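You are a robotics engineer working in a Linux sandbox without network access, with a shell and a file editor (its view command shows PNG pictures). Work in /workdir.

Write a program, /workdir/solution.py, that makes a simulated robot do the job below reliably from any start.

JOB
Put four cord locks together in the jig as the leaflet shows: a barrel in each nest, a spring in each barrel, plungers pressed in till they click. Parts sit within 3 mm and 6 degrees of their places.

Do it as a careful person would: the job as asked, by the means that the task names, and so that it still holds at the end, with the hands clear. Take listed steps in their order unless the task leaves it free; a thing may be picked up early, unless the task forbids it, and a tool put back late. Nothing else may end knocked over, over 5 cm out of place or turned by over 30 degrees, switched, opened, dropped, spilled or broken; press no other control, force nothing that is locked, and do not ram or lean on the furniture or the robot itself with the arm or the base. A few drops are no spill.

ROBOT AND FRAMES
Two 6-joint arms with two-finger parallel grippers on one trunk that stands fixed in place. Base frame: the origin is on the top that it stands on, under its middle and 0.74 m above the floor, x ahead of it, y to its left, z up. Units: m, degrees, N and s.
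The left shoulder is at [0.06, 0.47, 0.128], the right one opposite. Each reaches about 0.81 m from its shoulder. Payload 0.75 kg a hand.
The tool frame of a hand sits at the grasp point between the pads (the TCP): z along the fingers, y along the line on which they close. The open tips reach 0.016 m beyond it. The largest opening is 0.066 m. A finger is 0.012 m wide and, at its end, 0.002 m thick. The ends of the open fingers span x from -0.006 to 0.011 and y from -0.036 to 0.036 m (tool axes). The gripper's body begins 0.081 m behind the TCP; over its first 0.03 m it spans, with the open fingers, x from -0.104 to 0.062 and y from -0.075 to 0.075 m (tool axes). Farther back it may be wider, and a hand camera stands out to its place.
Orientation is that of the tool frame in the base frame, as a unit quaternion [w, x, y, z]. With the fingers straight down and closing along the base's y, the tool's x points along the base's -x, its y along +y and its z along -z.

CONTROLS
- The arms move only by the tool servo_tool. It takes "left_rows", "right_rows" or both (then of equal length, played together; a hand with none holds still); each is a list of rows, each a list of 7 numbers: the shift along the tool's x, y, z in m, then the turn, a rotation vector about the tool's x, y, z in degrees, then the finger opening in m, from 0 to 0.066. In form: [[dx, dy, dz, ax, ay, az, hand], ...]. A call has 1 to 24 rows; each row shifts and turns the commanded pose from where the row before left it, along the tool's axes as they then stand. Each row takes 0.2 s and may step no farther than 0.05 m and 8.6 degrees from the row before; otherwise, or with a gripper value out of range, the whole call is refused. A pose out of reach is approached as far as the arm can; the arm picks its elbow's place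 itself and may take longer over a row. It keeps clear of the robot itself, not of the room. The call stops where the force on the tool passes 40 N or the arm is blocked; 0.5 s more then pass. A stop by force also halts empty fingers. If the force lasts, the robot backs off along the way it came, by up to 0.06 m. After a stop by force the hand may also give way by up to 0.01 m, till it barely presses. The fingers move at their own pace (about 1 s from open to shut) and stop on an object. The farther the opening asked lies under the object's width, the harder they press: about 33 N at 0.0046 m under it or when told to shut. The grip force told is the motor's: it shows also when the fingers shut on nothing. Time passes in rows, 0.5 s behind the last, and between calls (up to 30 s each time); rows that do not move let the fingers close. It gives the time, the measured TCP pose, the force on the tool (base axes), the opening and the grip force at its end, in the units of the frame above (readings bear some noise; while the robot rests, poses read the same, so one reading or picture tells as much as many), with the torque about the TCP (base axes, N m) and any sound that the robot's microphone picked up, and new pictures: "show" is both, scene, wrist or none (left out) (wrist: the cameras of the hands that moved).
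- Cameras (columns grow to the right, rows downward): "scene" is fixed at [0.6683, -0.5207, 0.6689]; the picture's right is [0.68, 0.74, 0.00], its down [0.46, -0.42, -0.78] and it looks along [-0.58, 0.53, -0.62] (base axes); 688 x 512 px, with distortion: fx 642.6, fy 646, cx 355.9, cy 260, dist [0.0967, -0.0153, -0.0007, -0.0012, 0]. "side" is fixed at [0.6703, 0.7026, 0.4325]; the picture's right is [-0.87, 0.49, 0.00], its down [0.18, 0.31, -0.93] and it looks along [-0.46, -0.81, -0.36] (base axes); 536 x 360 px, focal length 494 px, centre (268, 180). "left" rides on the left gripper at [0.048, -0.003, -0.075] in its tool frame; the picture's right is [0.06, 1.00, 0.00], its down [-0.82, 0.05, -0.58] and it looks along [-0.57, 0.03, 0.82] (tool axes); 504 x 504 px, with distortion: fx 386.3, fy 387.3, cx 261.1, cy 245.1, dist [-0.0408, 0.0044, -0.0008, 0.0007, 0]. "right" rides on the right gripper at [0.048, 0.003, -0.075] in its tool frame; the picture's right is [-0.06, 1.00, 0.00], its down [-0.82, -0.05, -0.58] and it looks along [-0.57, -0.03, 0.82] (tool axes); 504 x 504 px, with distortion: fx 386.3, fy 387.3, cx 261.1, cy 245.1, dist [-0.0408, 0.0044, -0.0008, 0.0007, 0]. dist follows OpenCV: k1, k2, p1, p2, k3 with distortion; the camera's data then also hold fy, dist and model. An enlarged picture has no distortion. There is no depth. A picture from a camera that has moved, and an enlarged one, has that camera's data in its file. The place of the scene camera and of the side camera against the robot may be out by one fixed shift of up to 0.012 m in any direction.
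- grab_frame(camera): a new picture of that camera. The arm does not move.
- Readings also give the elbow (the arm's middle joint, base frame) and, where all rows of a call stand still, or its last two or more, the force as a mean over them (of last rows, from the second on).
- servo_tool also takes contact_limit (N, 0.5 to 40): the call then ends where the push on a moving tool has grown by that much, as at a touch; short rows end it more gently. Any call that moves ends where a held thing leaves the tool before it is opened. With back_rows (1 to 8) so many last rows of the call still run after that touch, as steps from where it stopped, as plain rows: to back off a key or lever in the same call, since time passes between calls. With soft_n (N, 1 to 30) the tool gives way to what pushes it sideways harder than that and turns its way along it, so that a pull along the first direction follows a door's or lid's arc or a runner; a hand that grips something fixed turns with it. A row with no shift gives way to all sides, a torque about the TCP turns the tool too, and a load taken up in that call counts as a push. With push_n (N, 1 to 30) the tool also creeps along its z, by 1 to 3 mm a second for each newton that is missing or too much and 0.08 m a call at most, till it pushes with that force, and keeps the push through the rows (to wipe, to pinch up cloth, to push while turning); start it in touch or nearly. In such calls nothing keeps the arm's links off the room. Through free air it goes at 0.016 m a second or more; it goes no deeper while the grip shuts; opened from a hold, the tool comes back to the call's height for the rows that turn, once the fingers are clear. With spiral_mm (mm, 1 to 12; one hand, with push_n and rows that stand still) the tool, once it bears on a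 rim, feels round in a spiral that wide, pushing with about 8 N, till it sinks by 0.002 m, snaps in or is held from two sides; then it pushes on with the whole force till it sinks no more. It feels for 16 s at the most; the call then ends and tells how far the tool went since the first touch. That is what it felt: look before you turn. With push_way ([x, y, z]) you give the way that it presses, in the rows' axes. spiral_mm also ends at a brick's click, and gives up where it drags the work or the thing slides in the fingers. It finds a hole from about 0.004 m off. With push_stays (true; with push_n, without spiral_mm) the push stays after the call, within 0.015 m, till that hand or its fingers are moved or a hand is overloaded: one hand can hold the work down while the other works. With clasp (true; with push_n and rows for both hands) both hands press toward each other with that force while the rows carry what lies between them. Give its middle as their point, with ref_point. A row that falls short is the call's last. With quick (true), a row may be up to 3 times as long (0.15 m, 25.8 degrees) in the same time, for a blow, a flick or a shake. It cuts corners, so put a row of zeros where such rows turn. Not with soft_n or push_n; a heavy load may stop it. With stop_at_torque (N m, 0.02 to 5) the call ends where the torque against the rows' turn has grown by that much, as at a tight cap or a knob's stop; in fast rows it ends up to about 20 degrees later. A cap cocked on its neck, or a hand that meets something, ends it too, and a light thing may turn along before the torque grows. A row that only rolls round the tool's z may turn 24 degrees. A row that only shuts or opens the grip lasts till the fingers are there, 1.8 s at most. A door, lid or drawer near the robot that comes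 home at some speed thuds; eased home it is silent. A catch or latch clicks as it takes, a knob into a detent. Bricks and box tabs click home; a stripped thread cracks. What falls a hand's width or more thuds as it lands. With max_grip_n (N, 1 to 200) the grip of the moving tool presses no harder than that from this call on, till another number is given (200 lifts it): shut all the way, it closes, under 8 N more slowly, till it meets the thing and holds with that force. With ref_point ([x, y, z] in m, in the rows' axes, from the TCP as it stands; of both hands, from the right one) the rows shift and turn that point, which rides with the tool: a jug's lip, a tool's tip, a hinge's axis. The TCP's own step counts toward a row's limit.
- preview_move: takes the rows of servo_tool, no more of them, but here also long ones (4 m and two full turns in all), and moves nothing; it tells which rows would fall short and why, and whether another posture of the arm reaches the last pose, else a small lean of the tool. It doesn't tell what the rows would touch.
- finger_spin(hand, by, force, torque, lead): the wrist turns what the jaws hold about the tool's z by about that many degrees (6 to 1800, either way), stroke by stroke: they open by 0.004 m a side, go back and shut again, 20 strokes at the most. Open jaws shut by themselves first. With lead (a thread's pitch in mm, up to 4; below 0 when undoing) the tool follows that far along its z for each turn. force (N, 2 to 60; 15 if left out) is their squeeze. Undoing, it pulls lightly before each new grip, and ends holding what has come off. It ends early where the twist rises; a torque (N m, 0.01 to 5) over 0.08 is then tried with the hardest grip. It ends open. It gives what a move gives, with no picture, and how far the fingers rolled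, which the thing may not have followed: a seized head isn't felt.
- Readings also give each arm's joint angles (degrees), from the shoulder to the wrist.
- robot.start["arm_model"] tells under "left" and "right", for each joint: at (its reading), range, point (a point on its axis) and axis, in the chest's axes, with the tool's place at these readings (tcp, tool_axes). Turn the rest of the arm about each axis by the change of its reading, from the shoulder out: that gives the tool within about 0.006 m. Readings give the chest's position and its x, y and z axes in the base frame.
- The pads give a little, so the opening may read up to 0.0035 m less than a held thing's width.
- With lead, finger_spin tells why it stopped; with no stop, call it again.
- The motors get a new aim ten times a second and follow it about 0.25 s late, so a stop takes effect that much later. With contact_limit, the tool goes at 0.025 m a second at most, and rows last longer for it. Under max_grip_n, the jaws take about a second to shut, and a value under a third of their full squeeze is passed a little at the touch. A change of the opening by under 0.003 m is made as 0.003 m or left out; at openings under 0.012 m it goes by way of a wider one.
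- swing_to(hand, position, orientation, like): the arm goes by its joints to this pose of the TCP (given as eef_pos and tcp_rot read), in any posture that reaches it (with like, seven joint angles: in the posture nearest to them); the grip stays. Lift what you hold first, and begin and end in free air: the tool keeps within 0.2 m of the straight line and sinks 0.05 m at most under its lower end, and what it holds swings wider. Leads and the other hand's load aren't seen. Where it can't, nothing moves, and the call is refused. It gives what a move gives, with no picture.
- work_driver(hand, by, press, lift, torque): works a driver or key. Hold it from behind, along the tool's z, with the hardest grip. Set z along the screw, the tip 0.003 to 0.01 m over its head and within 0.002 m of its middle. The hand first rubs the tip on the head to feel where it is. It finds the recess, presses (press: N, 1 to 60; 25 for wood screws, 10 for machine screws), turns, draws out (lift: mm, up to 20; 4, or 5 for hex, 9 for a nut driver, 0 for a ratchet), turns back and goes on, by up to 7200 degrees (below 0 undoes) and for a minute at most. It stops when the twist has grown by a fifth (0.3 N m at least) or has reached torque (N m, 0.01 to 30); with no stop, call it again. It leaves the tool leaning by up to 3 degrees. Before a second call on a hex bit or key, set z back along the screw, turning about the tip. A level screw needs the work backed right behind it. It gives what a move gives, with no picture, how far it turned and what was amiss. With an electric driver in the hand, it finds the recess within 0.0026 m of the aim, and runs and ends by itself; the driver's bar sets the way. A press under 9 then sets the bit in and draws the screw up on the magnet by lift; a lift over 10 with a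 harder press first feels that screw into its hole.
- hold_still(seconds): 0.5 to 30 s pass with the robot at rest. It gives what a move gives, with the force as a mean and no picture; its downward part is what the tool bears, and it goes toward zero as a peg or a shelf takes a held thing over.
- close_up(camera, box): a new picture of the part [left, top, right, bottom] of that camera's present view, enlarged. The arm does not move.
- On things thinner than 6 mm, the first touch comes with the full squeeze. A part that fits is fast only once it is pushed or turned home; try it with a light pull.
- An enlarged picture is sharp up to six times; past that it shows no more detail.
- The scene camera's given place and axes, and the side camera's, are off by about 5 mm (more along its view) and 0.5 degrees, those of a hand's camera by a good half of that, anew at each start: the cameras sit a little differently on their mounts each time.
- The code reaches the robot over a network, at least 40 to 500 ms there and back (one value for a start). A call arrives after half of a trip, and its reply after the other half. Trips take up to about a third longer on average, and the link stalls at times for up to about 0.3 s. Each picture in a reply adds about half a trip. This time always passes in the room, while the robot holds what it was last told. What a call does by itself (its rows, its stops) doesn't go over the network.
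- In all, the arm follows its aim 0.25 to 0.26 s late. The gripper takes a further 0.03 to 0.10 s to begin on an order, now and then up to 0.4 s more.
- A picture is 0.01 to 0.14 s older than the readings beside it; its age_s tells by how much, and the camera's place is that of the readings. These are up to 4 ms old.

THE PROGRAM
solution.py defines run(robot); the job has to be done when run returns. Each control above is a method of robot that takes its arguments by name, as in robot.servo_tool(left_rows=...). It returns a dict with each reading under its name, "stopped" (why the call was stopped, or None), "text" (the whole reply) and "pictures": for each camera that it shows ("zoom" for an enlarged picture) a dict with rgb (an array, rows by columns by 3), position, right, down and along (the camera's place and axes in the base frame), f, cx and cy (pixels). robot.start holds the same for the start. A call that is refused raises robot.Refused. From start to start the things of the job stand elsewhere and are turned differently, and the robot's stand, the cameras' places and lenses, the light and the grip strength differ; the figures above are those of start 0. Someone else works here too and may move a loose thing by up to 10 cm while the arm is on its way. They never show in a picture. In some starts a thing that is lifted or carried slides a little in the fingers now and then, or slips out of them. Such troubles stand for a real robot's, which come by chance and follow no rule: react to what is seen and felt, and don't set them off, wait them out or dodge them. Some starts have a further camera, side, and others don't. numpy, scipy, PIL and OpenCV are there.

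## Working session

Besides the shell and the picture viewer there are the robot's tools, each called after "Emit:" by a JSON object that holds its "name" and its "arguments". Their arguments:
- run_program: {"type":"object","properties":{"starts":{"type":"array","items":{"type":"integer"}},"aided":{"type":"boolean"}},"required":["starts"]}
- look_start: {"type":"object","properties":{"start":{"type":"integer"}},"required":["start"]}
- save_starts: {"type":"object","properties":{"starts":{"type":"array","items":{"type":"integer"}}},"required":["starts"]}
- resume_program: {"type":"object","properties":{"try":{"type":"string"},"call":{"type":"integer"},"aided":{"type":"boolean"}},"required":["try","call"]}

Start 0 reads:
time_s: 0.0
left_eef_pos: [0.2899, 0.013, 0.2146]
left_tcp_rot: [-0.004, 0.0, 1.0, 0.007]
left_ft_force: [0.2, 0.4, 0.0]
left_wrist_torque: [0.01, -0.01, 0.0]
left_opening: 0.066
left_gripper_force: 0.1
left_joint angles: [63.3, 36.2, 0.0, 38.5, 0.0, 106.2, 63.2]
left_elbow: [0.161, 0.269, 0.3351]
right_eef_pos: [0.3298, -0.2567, 0.2648]
right_tcp_rot: [-0.005, 0.002, 1.0, -0.003]
right_ft_force: [-0.8, -0.3, -0.3]
right_wrist_torque: [0.03, -0.03, -0.01]
right_opening: 0.066
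right_gripper_force: 0.0
right_joint angles: [38.3, -2.2, 0.0, 85.7, 0.1, 97.2, 38.5]
right_elbow: [0.0981, -0.4402, 0.4302]
chest position: [0.0001, -0.0, 0.1279]
chest axes: [[1.0, 0.0004, 0.0], [-0.0004, 1.0, 0.0], [0.0, 0.0, 1.0]]
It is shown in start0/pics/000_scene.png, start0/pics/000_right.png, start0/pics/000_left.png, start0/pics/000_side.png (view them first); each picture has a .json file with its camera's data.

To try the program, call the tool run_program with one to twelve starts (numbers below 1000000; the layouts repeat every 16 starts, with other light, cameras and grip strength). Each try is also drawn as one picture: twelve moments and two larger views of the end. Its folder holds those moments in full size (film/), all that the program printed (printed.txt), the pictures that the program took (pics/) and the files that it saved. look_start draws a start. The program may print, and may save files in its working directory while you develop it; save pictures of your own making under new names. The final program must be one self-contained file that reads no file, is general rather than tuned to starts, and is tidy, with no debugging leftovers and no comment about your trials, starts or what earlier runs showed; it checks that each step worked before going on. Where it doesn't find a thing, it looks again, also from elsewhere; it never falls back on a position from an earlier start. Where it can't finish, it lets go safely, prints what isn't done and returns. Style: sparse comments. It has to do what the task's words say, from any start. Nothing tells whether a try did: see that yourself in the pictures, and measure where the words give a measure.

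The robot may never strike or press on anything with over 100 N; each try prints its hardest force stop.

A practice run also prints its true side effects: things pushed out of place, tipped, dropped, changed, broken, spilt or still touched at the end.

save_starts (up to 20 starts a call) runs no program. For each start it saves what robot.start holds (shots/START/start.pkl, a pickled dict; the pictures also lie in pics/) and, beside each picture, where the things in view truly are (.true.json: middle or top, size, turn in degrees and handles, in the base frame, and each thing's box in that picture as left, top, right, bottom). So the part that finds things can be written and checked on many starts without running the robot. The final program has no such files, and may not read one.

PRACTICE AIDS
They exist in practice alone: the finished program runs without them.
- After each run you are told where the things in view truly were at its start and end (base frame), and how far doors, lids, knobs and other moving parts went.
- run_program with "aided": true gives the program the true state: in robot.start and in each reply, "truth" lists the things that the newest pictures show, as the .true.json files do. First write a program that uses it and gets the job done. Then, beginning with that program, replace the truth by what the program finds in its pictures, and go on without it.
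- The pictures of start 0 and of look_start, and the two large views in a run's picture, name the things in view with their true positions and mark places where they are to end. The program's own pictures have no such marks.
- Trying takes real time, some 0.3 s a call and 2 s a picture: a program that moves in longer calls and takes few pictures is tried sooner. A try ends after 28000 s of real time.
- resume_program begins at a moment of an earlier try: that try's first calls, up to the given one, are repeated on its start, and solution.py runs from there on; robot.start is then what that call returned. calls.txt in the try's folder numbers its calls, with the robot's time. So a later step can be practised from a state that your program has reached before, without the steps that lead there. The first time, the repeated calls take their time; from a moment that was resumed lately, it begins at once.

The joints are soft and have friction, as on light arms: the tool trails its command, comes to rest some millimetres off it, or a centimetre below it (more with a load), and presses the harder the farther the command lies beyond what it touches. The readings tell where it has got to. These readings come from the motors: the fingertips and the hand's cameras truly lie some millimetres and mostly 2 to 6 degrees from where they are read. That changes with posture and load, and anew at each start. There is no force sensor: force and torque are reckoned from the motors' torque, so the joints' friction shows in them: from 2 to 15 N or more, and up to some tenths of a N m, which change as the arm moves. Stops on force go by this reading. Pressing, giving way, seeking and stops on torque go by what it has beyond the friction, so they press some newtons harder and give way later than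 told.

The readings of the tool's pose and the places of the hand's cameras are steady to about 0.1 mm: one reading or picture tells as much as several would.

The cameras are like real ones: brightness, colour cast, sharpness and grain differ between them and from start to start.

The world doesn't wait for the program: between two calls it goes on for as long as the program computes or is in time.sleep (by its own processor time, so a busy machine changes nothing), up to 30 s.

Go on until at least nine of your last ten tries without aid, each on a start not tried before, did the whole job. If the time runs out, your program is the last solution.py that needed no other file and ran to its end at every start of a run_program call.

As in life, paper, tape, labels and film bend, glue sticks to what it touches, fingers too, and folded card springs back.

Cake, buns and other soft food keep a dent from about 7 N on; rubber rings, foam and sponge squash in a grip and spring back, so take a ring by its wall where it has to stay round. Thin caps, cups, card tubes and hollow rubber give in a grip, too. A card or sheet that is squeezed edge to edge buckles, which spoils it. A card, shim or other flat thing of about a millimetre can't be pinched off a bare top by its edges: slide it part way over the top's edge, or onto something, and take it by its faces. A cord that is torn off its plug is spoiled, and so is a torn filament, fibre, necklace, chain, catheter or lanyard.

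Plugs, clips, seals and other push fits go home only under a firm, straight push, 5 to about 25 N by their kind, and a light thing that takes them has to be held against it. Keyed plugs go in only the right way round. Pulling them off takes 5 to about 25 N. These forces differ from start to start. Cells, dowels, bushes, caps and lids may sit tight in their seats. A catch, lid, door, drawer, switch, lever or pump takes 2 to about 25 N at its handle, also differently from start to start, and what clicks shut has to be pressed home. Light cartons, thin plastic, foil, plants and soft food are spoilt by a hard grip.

```bash
cd /workdir; ls -laR . | head -50; for f in start0/pics/*.json; do echo $f; cat $f; echo; done; nproc; free -g; python3 -V
```

```text
.:
total 16
drwxr-xr-x  4 agent agent 4096 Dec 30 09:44 .
drwxr-xr-x 22 root  root  4096 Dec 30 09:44 ..
drwxr-xr-x  2 agent agent 4096 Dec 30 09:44 pics
drwxr-xr-x  3 agent agent 4096 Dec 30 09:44 start0

./pics:
total 8
drwxr-xr-x 2 agent agent 4096 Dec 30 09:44 .
drwxr-xr-x 4 agent agent 4096 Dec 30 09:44 ..

./start0:
total 12
drwxr-xr-x 3 agent agent 4096 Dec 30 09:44 .
drwxr-xr-x 4 agent agent 4096 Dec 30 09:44 ..
drwxr-xr-x 2 agent agent 4096 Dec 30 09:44 pics

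./start0/pics:
total 1508
drwxr-xr-x 2 agent agent   4096 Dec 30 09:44 .
drwxr-xr-x 3 agent agent   4096 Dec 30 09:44 ..
-rw-r--r-- 1 agent agent    277 Jan  1  1970 000_left.json
-rw-r--r-- 1 agent agent 349233 Jan  1  1970 000_left.png
-rw-r--r-- 1 agent agent    279 Jan  1  1970 000_right.json
-rw-r--r-- 1 agent agent 354233 Jan  1  1970 000_right.png
-rw-r--r-- 1 agent agent    276 Jan  1  1970 000_scene.json
-rw-r--r-- 1 agent agent 511625 Jan  1  1970 000_scene.png
-rw-r--r-- 1 agent agent    197 Jan  1  1970 000_side.json
-rw-r--r-- 1 agent agent 298368 Jan  1  1970 000_side.png
start0/pics/000_left.json
{"position": [0.2438, 0.0087, 0.2896], "right": [-0.0572, 0.9983, 0.0138], "down": [0.8205, 0.0392, 0.5703], "along": [0.5687, 0.0439, -0.8213], "f": 386.3, "cx": 261.1, "cy": 245.1, "fy": 387.3, "dist": [-0.0408, 0.0044, -0.0008, 0.0007, 0], "model": "radial", "age_s": 0.048}
start0/pics/000_right.json
{"position": [0.2825, -0.2525, 0.3413], "right": [0.0651, 0.9979, -0.0061], "down": [0.8214, -0.0501, 0.5683], "along": [0.5667, -0.042, -0.8228], "f": 386.3, "cx": 261.1, "cy": 245.1, "fy": 387.3, "dist": [-0.0408, 0.0044, -0.0008, 0.0007, 0], "model": "radial", "age_s": 0.018}
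start0/pics/000_scene.json
{"position": [0.6683, -0.5207, 0.6689], "right": [0.6753, 0.7375, 0.0], "down": [0.4598, -0.421, -0.7819], "along": [-0.5767, 0.528, -0.6235], "f": 642.6, "cx": 355.9, "cy": 260.0, "fy": 646.0, "dist": [0.0967, -0.0153, -0.0007, -0.0012, 0], "model": "radial", "age_s": 0.046}
start0/pics/000_side.json
{"position": [0.6703, 0.7026, 0.4325], "right": [-0.8711, 0.491, 0.0], "down": [0.1775, 0.3148, -0.9324], "along": [-0.4579, -0.8123, -0.3614], "f": 494.5, "cx": 268.0, "cy": 180.0, "age_s": 0.084}
2
               total        used        free      shared  buff/cache   available
Mem:               3           0           3           0           0           3
Swap:              0           0           0
Python 3.13.15
```

View /workdir/start0/pics/000_scene.png

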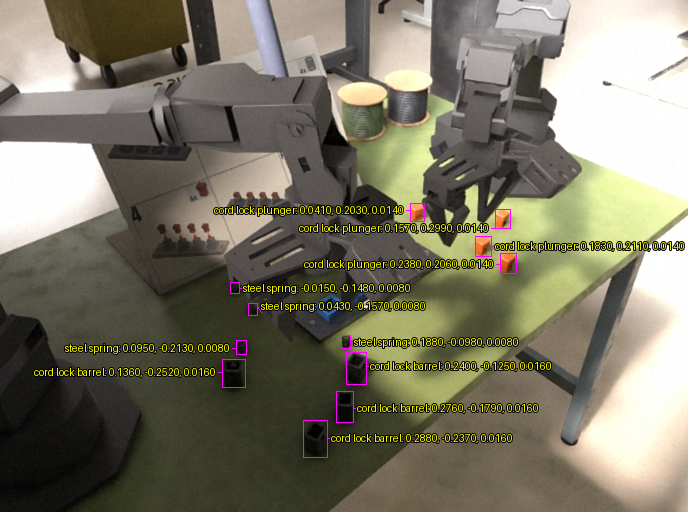

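View /workdir/start0/pics/000_right.png

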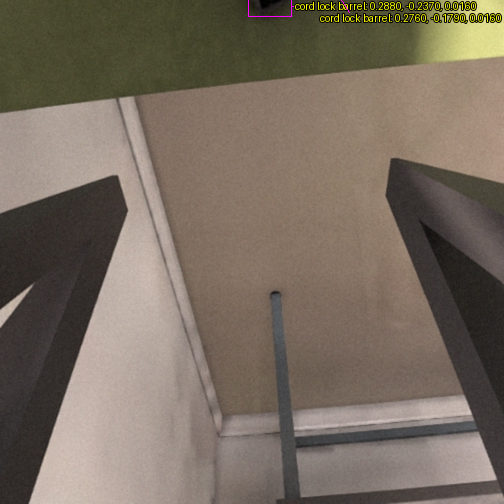

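View /workdir/start0/pics/000_left.png

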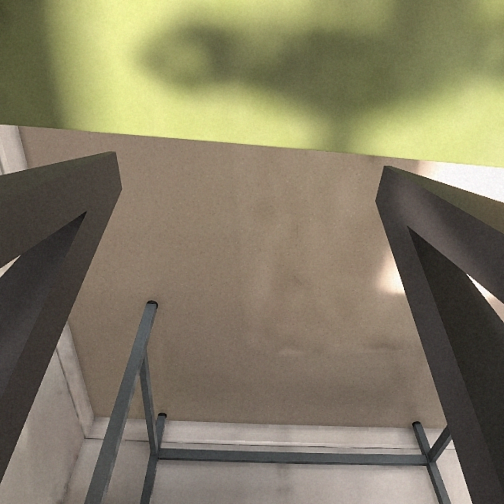

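View /workdir/start0/pics/000_side.png

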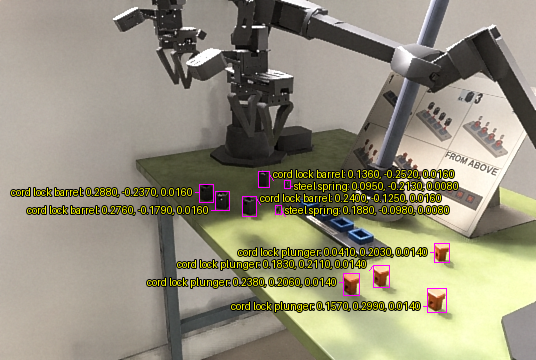

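Emit:
{"name": "save_starts", "arguments": {"starts": [0,1,2,3,4,5,6,7,8,9,10,11,12,13,14,15]}}

```text
shots/0: start.pkl, pics/000_scene.true.json, pics/000_right.true.json, pics/000_left.true.json, pics/000_side.true.json
shots/1: start.pkl, pics/000_scene.true.json, pics/000_right.true.json, pics/000_left.true.json, pics/000_side.true.json
shots/2: start.pkl, pics/000_scene.true.json, pics/000_right.true.json, pics/000_left.true.json, pics/000_side.true.json
shots/3: start.pkl, pics/000_scene.true.json, pics/000_right.true.json, pics/000_left.true.json, pics/000_side.true.json
shots/4: start.pkl, pics/000_scene.true.json, pics/000_right.true.json, pics/000_left.true.json, pics/000_side.true.json
shots/5: start.pkl, pics/000_scene.true.json, pics/000_right.true.json, pics/000_left.true.json, pics/000_side.true.json
shots/6: start.pkl, pics/000_scene.true.json, pics/000_right.true.json, pics/000_left.true.json, pics/000_side.true.json
shots/7: start.pkl, pics/000_scene.true.json, pics/000_right.true.json, pics/000_left.true.json, pics/000_side.true.json
shots/8: start.pkl, pics/000_scene.true.json, pics/000_right.true.json, pics/000_left.true.json, pics/000_side.true.json
shots/9: start.pkl, pics/000_scene.true.json, pics/000_right.true.json, pics/000_left.true.json, pics/000_side.true.json
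shots/10: start.pkl, pics/000_scene.true.json, pics/000_right.true.json, pics/000_left.true.json, pics/000_side.true.json
shots/11: start.pkl, pics/000_scene.true.json, pics/000_right.true.json, pics/000_left.true.json, pics/000_side.true.json
shots/12: start.pkl, pics/000_scene.true.json, pics/000_right.true.json, pics/000_left.true.json, pics/000_side.true.json
shots/13: start.pkl, pics/000_scene.true.json, pics/000_right.true.json, pics/000_left.true.json, pics/000_side.true.json
shots/14: start.pkl, pics/000_scene.true.json, pics/000_right.true.json, pics/000_left.true.json, pics/000_side.true.json
shots/15: start.pkl, pics/000_scene.true.json, pics/000_right.true.json, pics/000_left.true.json, pics/000_side.true.json
```

```bash
cd /workdir; ls; ls shots | head -30; ls -la shots/0 shots/0/pics; pip list 2>/dev/null
```

```text
pics
shots
start0
0
1
10
11
12
13
14
15
2
3
4
5
6
7
8
9
shots/0:
total 3104
drwxr-xr-x  3 agent agent    4096 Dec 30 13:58 .
drwxr-xr-x 18 agent agent    4096 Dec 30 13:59 ..
drwxr-xr-x  2 agent agent    4096 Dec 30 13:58 pics
-rw-r--r--  1 agent agent 3165132 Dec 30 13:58 start.pkl

shots/0/pics:
total 1576
drwxr-xr-x 2 agent agent   4096 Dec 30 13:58 .
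drwxr-xr-x 3 agent agent   4096 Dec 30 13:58 ..
-rw-r--r-- 1 agent agent    277 Jan  1  1970 000_left.json
-rw-r--r-- 1 agent agent 378245 Jan  1  1970 000_left.png
-rw-r--r-- 1 agent agent   1778 Jan  1  1970 000_left.true.json
-rw-r--r-- 1 agent agent    279 Jan  1  1970 000_right.json
-rw-r--r-- 1 agent agent 379869 Jan  1  1970 000_right.png
-rw-r--r-- 1 agent agent   1835 Jan  1  1970 000_right.true.json
-rw-r--r-- 1 agent agent    276 Jan  1  1970 000_scene.json
-rw-r--r-- 1 agent agent 512035 Jan  1  1970 000_scene.png
-rw-r--r-- 1 agent agent   2126 Jan  1  1970 000_scene.true.json
-rw-r--r-- 1 agent agent    197 Jan  1  1970 000_side.json
-rw-r--r-- 1 agent agent 290987 Jan  1  1970 000_side.png
-rw-r--r-- 1 agent agent   2068 Jan  1  1970 000_side.true.json
```

```bash
cd /workdir; cat shots/0/pics/000_scene.true.json; echo; echo; cat shots/0/pics/000_left.true.json; echo; python3 -c "
import pickle
d=pickle.load(open('shots/0/start.pkl','rb'))
for k,v in d.items():
    if k=='pictures':
        for c,p in v.items(): print(c,{a:(b.shape if a=='rgb' else b) for a,b in p.items()})
    else: print(k,':',v)
import cv2,scipy,numpy,PIL
print(cv2.__version__,scipy.__version__,numpy.__version__,PIL.__version__)
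"
```

```text
{"time_s": 0.0, "things": [{"name": "cord lock barrel", "centre": [0.288, -0.237, 0.016], "size": [0.024, 0.021, 0.032], "yaw": 109.0, "tilt": 0, "foot_top_z": [0.0, 0.032], "box": [303, 420, 327, 457]}, {"name": "steel spring", "centre": [-0.015, -0.148, 0.008], "size": [0.013, 0.013, 0.016], "yaw": 99.0, "tilt": 0, "foot_top_z": [0.0, 0.016], "box": [230, 282, 239, 293]}, {"name": "cord lock barrel", "centre": [0.276, -0.179, 0.016], "size": [0.024, 0.021, 0.032], "yaw": 135.0, "tilt": 0, "foot_top_z": [0.0, 0.032], "box": [336, 391, 353, 422]}, {"name": "steel spring", "centre": [0.188, -0.098, 0.008], "size": [0.013, 0.013, 0.016], "yaw": 99.0, "tilt": 0, "foot_top_z": [0.0, 0.016], "box": [341, 335, 350, 348]}, {"name": "cord lock barrel", "centre": [0.136, -0.252, 0.016], "size": [0.024, 0.021, 0.032], "yaw": 48.0, "tilt": 0, "foot_top_z": [0.0, 0.032], "box": [222, 359, 245, 387]}, {"name": "steel spring", "centre": [0.043, -0.157, 0.008], "size": [0.013, 0.013, 0.016], "yaw": 91.0, "tilt": 0, "foot_top_z": [0.0, 0.016], "box": [248, 303, 257, 315]}, {"name": "cord lock barrel", "centre": [0.24, -0.125, 0.016], "size": [0.024, 0.021, 0.032], "yaw": 111.0, "tilt": 0, "foot_top_z": [0.0, 0.032], "box": [346, 352, 366, 384]}, {"name": "steel spring", "centre": [0.095, -0.213, 0.008], "size": [0.013, 0.013, 0.016], "yaw": 61.0, "tilt": 0, "foot_top_z": [0.0, 0.016], "box": [236, 340, 246, 354]}, {"name": "cord lock plunger", "centre": [0.238, 0.206, 0.014], "size": [0.021, 0.018, 0.028], "yaw": 92.0, "tilt": 0, "foot_top_z": [0.0, 0.028], "box": [500, 253, 516, 273]}, {"name": "cord lock plunger", "centre": [0.041, 0.203, 0.014], "size": [0.021, 0.018, 0.028], "yaw": 71.0, "tilt": 0, "foot_top_z": [0.0, 0.028], "box": [410, 203, 424, 221]}, {"name": "cord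 lock plunger", "centre": [0.183, 0.211, 0.014], "size": [0.021, 0.018, 0.028], "yaw": 86.0, "tilt": 0, "foot_top_z": [0.0, 0.028], "box": [475, 236, 491, 256]}, {"name": "cord lock plunger", "centre": [0.157, 0.299, 0.014], "size": [0.021, 0.018, 0.028], "yaw": 94.0, "tilt": 0, "foot_top_z": [0.0, 0.028], "box": [495, 209, 510, 228]}]}

{"time_s": 0.0, "things": [{"name": "cord lock barrel", "centre": [0.288, -0.237, 0.016], "size": [0.024, 0.021, 0.032], "yaw": 109.0, "tilt": 0, "foot_top_z": [0.0, 0.032]}, {"name": "steel spring", "centre": [-0.015, -0.148, 0.008], "size": [0.013, 0.013, 0.016], "yaw": 99.0, "tilt": 0, "foot_top_z": [0.0, 0.016]}, {"name": "cord lock barrel", "centre": [0.276, -0.179, 0.016], "size": [0.024, 0.021, 0.032], "yaw": 135.0, "tilt": 0, "foot_top_z": [0.0, 0.032]}, {"name": "steel spring", "centre": [0.188, -0.098, 0.008], "size": [0.013, 0.013, 0.016], "yaw": 99.0, "tilt": 0, "foot_top_z": [0.0, 0.016]}, {"name": "cord lock barrel", "centre": [0.136, -0.252, 0.016], "size": [0.024, 0.021, 0.032], "yaw": 48.0, "tilt": 0, "foot_top_z": [0.0, 0.032]}, {"name": "steel spring", "centre": [0.043, -0.157, 0.008], "size": [0.013, 0.013, 0.016], "yaw": 91.0, "tilt": 0, "foot_top_z": [0.0, 0.016]}, {"name": "cord lock barrel", "centre": [0.24, -0.125, 0.016], "size": [0.024, 0.021, 0.032], "yaw": 111.0, "tilt": 0, "foot_top_z": [0.0, 0.032]}, {"name": "steel spring", "centre": [0.095, -0.213, 0.008], "size": [0.013, 0.013, 0.016], "yaw": 61.0, "tilt": 0, "foot_top_z": [0.0, 0.016]}, {"name": "cord lock plunger", "centre": [0.238, 0.206, 0.014], "size": [0.021, 0.018, 0.028], "yaw": 92.0, "tilt": 0, "foot_top_z": [0.0, 0.028]}, {"name": "cord lock plunger", "centre": [0.041, 0.203, 0.014], "size": [0.021, 0.018, 0.028], "yaw": 71.0, "tilt": 0, "foot_top_z":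 [0.0, 0.028]}, {"name": "cord lock plunger", "centre": [0.183, 0.211, 0.014], "size": [0.021, 0.018, 0.028], "yaw": 86.0, "tilt": 0, "foot_top_z": [0.0, 0.028]}, {"name": "cord lock plunger", "centre": [0.157, 0.299, 0.014], "size": [0.021, 0.018, 0.028], "yaw": 94.0, "tilt": 0, "foot_top_z": [0.0, 0.028]}]}
stopped : None
text : time_s: 0.0
left_eef_pos: [0.2899, 0.013, 0.2146]
left_tcp_rot: [-0.004, 0.0, 1.0, 0.007]
left_ft_force: [0.2, 0.4, 0.0]
left_wrist_torque: [0.01, -0.01, 0.0]
left_opening: 0.066
left_gripper_force: 0.1
left_joint angles: [63.3, 36.2, 0.0, 38.5, 0.0, 106.2, 63.2]
left_elbow: [0.161, 0.269, 0.3351]
right_eef_pos: [0.3298, -0.2567, 0.2648]
right_tcp_rot: [-0.005, 0.002, 1.0, -0.003]
right_ft_force: [-0.8, -0.3, -0.3]
right_wrist_torque: [0.03, -0.03, -0.01]
right_opening: 0.066
right_gripper_force: 0.0
right_joint angles: [38.3, -2.2, 0.0, 85.7, 0.1, 97.2, 38.5]
right_elbow: [0.0981, -0.4402, 0.4302]
chest position: [0.0001, -0.0, 0.1279]
chest axes: [[1.0, 0.0004, 0.0], [-0.0004, 1.0, 0.0], [0.0, 0.0, 1.0]]
time_s : 0.0
left_eef_pos : [0.2899, 0.013, 0.2146]
left_tcp_rot : [-0.004, 0.0, 1.0, 0.007]
left_ft_force : [0.2, 0.4, 0.0]
left_wrist_torque : [0.01, -0.01, 0.0]
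left_opening : 0.066
left_gripper_force : 0.1
left_joint angles : [63.3, 36.2, 0.0, 38.5, 0.0, 106.2, 63.2]
left_elbow : [0.161, 0.269, 0.3351]
right_eef_pos : [0.3298, -0.2567, 0.2648]
right_tcp_rot : [-0.005, 0.002, 1.0, -0.003]
right_ft_force : [-0.8, -0.3, -0.3]
right_wrist_torque : [0.03, -0.03, -0.01]
right_opening : 0.066
right_gripper_force : 0.0
right_joint angles : [38.3, -2.2, 0.0, 85.7, 0.1, 97.2, 38.5]
right_elbow : [0.0981, -0.4402, 0.4302]
chest position : [0.0001, -0.0, 0.1279]
chest axes : [[1.0, 0.0004, 0.0], [-0.0004, 1.0, 0.0], [0.0, 0.0, 1.0]]
scene {'position': array([ 0.6683, -0.5207,  0.6689]), 'right': array([0.6753, 0.7375, 0.    ]), 'down': array([ 0.4598, -0.421 , -0.7819]), 'along': array([-0.5767,  0.528 , -0.6235]), 'f': 642.6, 'cx': 355.9, 'cy': 260.0, 'fy': 646.0, 'dist': array([ 0.0967, -0.0153, -0.0007, -0.0012,  0.    ]), 'model': 'radial', 'age_s': 0.046, 'rgb': (512, 688, 3)}
right {'position': array([ 0.2825, -0.2525,  0.3413]), 'right': array([ 0.0651,  0.9979, -0.0061]), 'down': array([ 0.8214, -0.0501,  0.5683]), 'along': array([ 0.5667, -0.042 , -0.8228]), 'f': 386.3, 'cx': 261.1, 'cy': 245.1, 'fy': 387.3, 'dist': array([-0.0408,  0.0044, -0.0008,  0.0007,  0.    ]), 'model': 'radial', 'age_s': 0.018, 'rgb': (504, 504, 3)}
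left {'position': array([0.2438, 0.0087, 0.2896]), 'right': array([-0.0572,  0.9983,  0.0138]), 'down': array([0.8205, 0.0392, 0.5703]), 'along': array([ 0.5687,  0.0439, -0.8213]), 'f': 386.3, 'cx': 261.1, 'cy': 245.1, 'fy': 387.3, 'dist': array([-0.0408,  0.0044, -0.0008,  0.0007,  0.    ]), 'model': 'radial', 'age_s': 0.048, 'rgb': (504, 504, 3)}
side {'position': array([0.6703, 0.7026, 0.4325]), 'right': array([-0.8711,  0.491 ,  0.    ]), 'down': array([ 0.1775,  0.3148, -0.9324]), 'along': array([-0.4579, -0.8123, -0.3614]), 'f': 494.5, 'cx': 268.0, 'cy': 180.0, 'age_s': 0.084, 'rgb': (360, 536, 3)}
arm_model : {'left': {'at': [63.32, 36.2, 0.0, 38.49, 0.01, 106.17, 63.22], 'range': [[-175.0, 175.0], [-104.0, 70.0], [0.0, 0.0], [2.0, 178.0], [-175.0, 175.0], [-105.0, 126.0], [-175.0, 175.0]], 'point': [[0.06, 0.47, -0.048], [0.06, 0.47, 0.0], [0.06, 0.47, 0.0], [0.1611, 0.2687, 0.207], [0.2477, 0.0964, 0.2598], [0.291, 0.0102, 0.2862], [0.2903, 0.0116, 0.1814]], 'axis': [[0.0, 0.0, -1.0], [0.8936, 0.4489, 0.0], [0.0, 0.0, 0.0], [0.8936, 0.4489, 0.0], [-0.433, 0.8619, -0.264], [0.8936, 0.4489, -0.0002], [0.0069, -0.0133, 0.9999]], 'slides': [False, False, False, False, False, False, False], 'tcp': [0.2897, 0.0128, 0.0864], 'tool_axes': [[-1.0, 0.001, 0.0061], [0.0011, 0.9999, 0.0133], [-0.0061, 0.0133, -0.9999]]}, 'right': {'at': [38.29, -2.23, 0.0, 85.67, 0.05, 97.16, 38.48], 'range': [[-175.0, 175.0], [-104.0, 70.0], [0.0, 0.0], [2.0, 178.0], [-175.0, 175.0], [-105.0, 126.0], [-175.0, 175.0]], 'point': [[0.06, -0.47, -0.048], [0.06, -0.47, 0.0], [0.06, -0.47, 0.0], [0.0975, -0.4404, 0.3021], [0.2535, -0.3173, 0.325], [0.3315, -0.2557, 0.3364], [0.3305, -0.2563, 0.2317]], 'axis': [[0.0, 0.0, 1.0], [-0.6196, 0.7849, 0.0], [0.0, 0.0, 0.0], [-0.6196, 0.7849, 0.0], [0.7798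, 0.6156, 0.1142], [-0.6197, 0.7848, 0.0009], [-0.0088, -0.0058, -0.9999]], 'slides': [False, False, False, False, False, False, False], 'tcp': [0.3298, -0.2568, 0.1367], 'tool_axes': [[-1.0, 0.0041, 0.008], [0.004, 1.0, -0.0058], [-0.008, -0.0058, -1.0]]}}
4.12.0 1.16.1 2.3.5 12.3.0
```

```bash
cd /workdir; mkdir -p tmp; python3 -c "
import cv2,numpy as np
for k in range(4):
    ims=[cv2.imread(f'shots/{i}/pics/000_scene.png') for i in range(4*k,4*k+4)]
    print([i.shape for i in ims])
    ims=[cv2.resize(i,(688,512)) for i in ims]
    cv2.imwrite(f'tmp/sc{k}.png',np.vstack([np.hstack(ims[:2]),np.hstack(ims[2:])]))
"
```

```text
[(512, 688, 3), (512, 688, 3), (512, 688, 3), (512, 688, 3)]
[(512, 688, 3), (512, 688, 3), (512, 688, 3), (512, 688, 3)]
[(512, 688, 3), (512, 688, 3), (512, 688, 3), (512, 688, 3)]
[(512, 688, 3), (512, 688, 3), (512, 688, 3), (512, 688, 3)]
```

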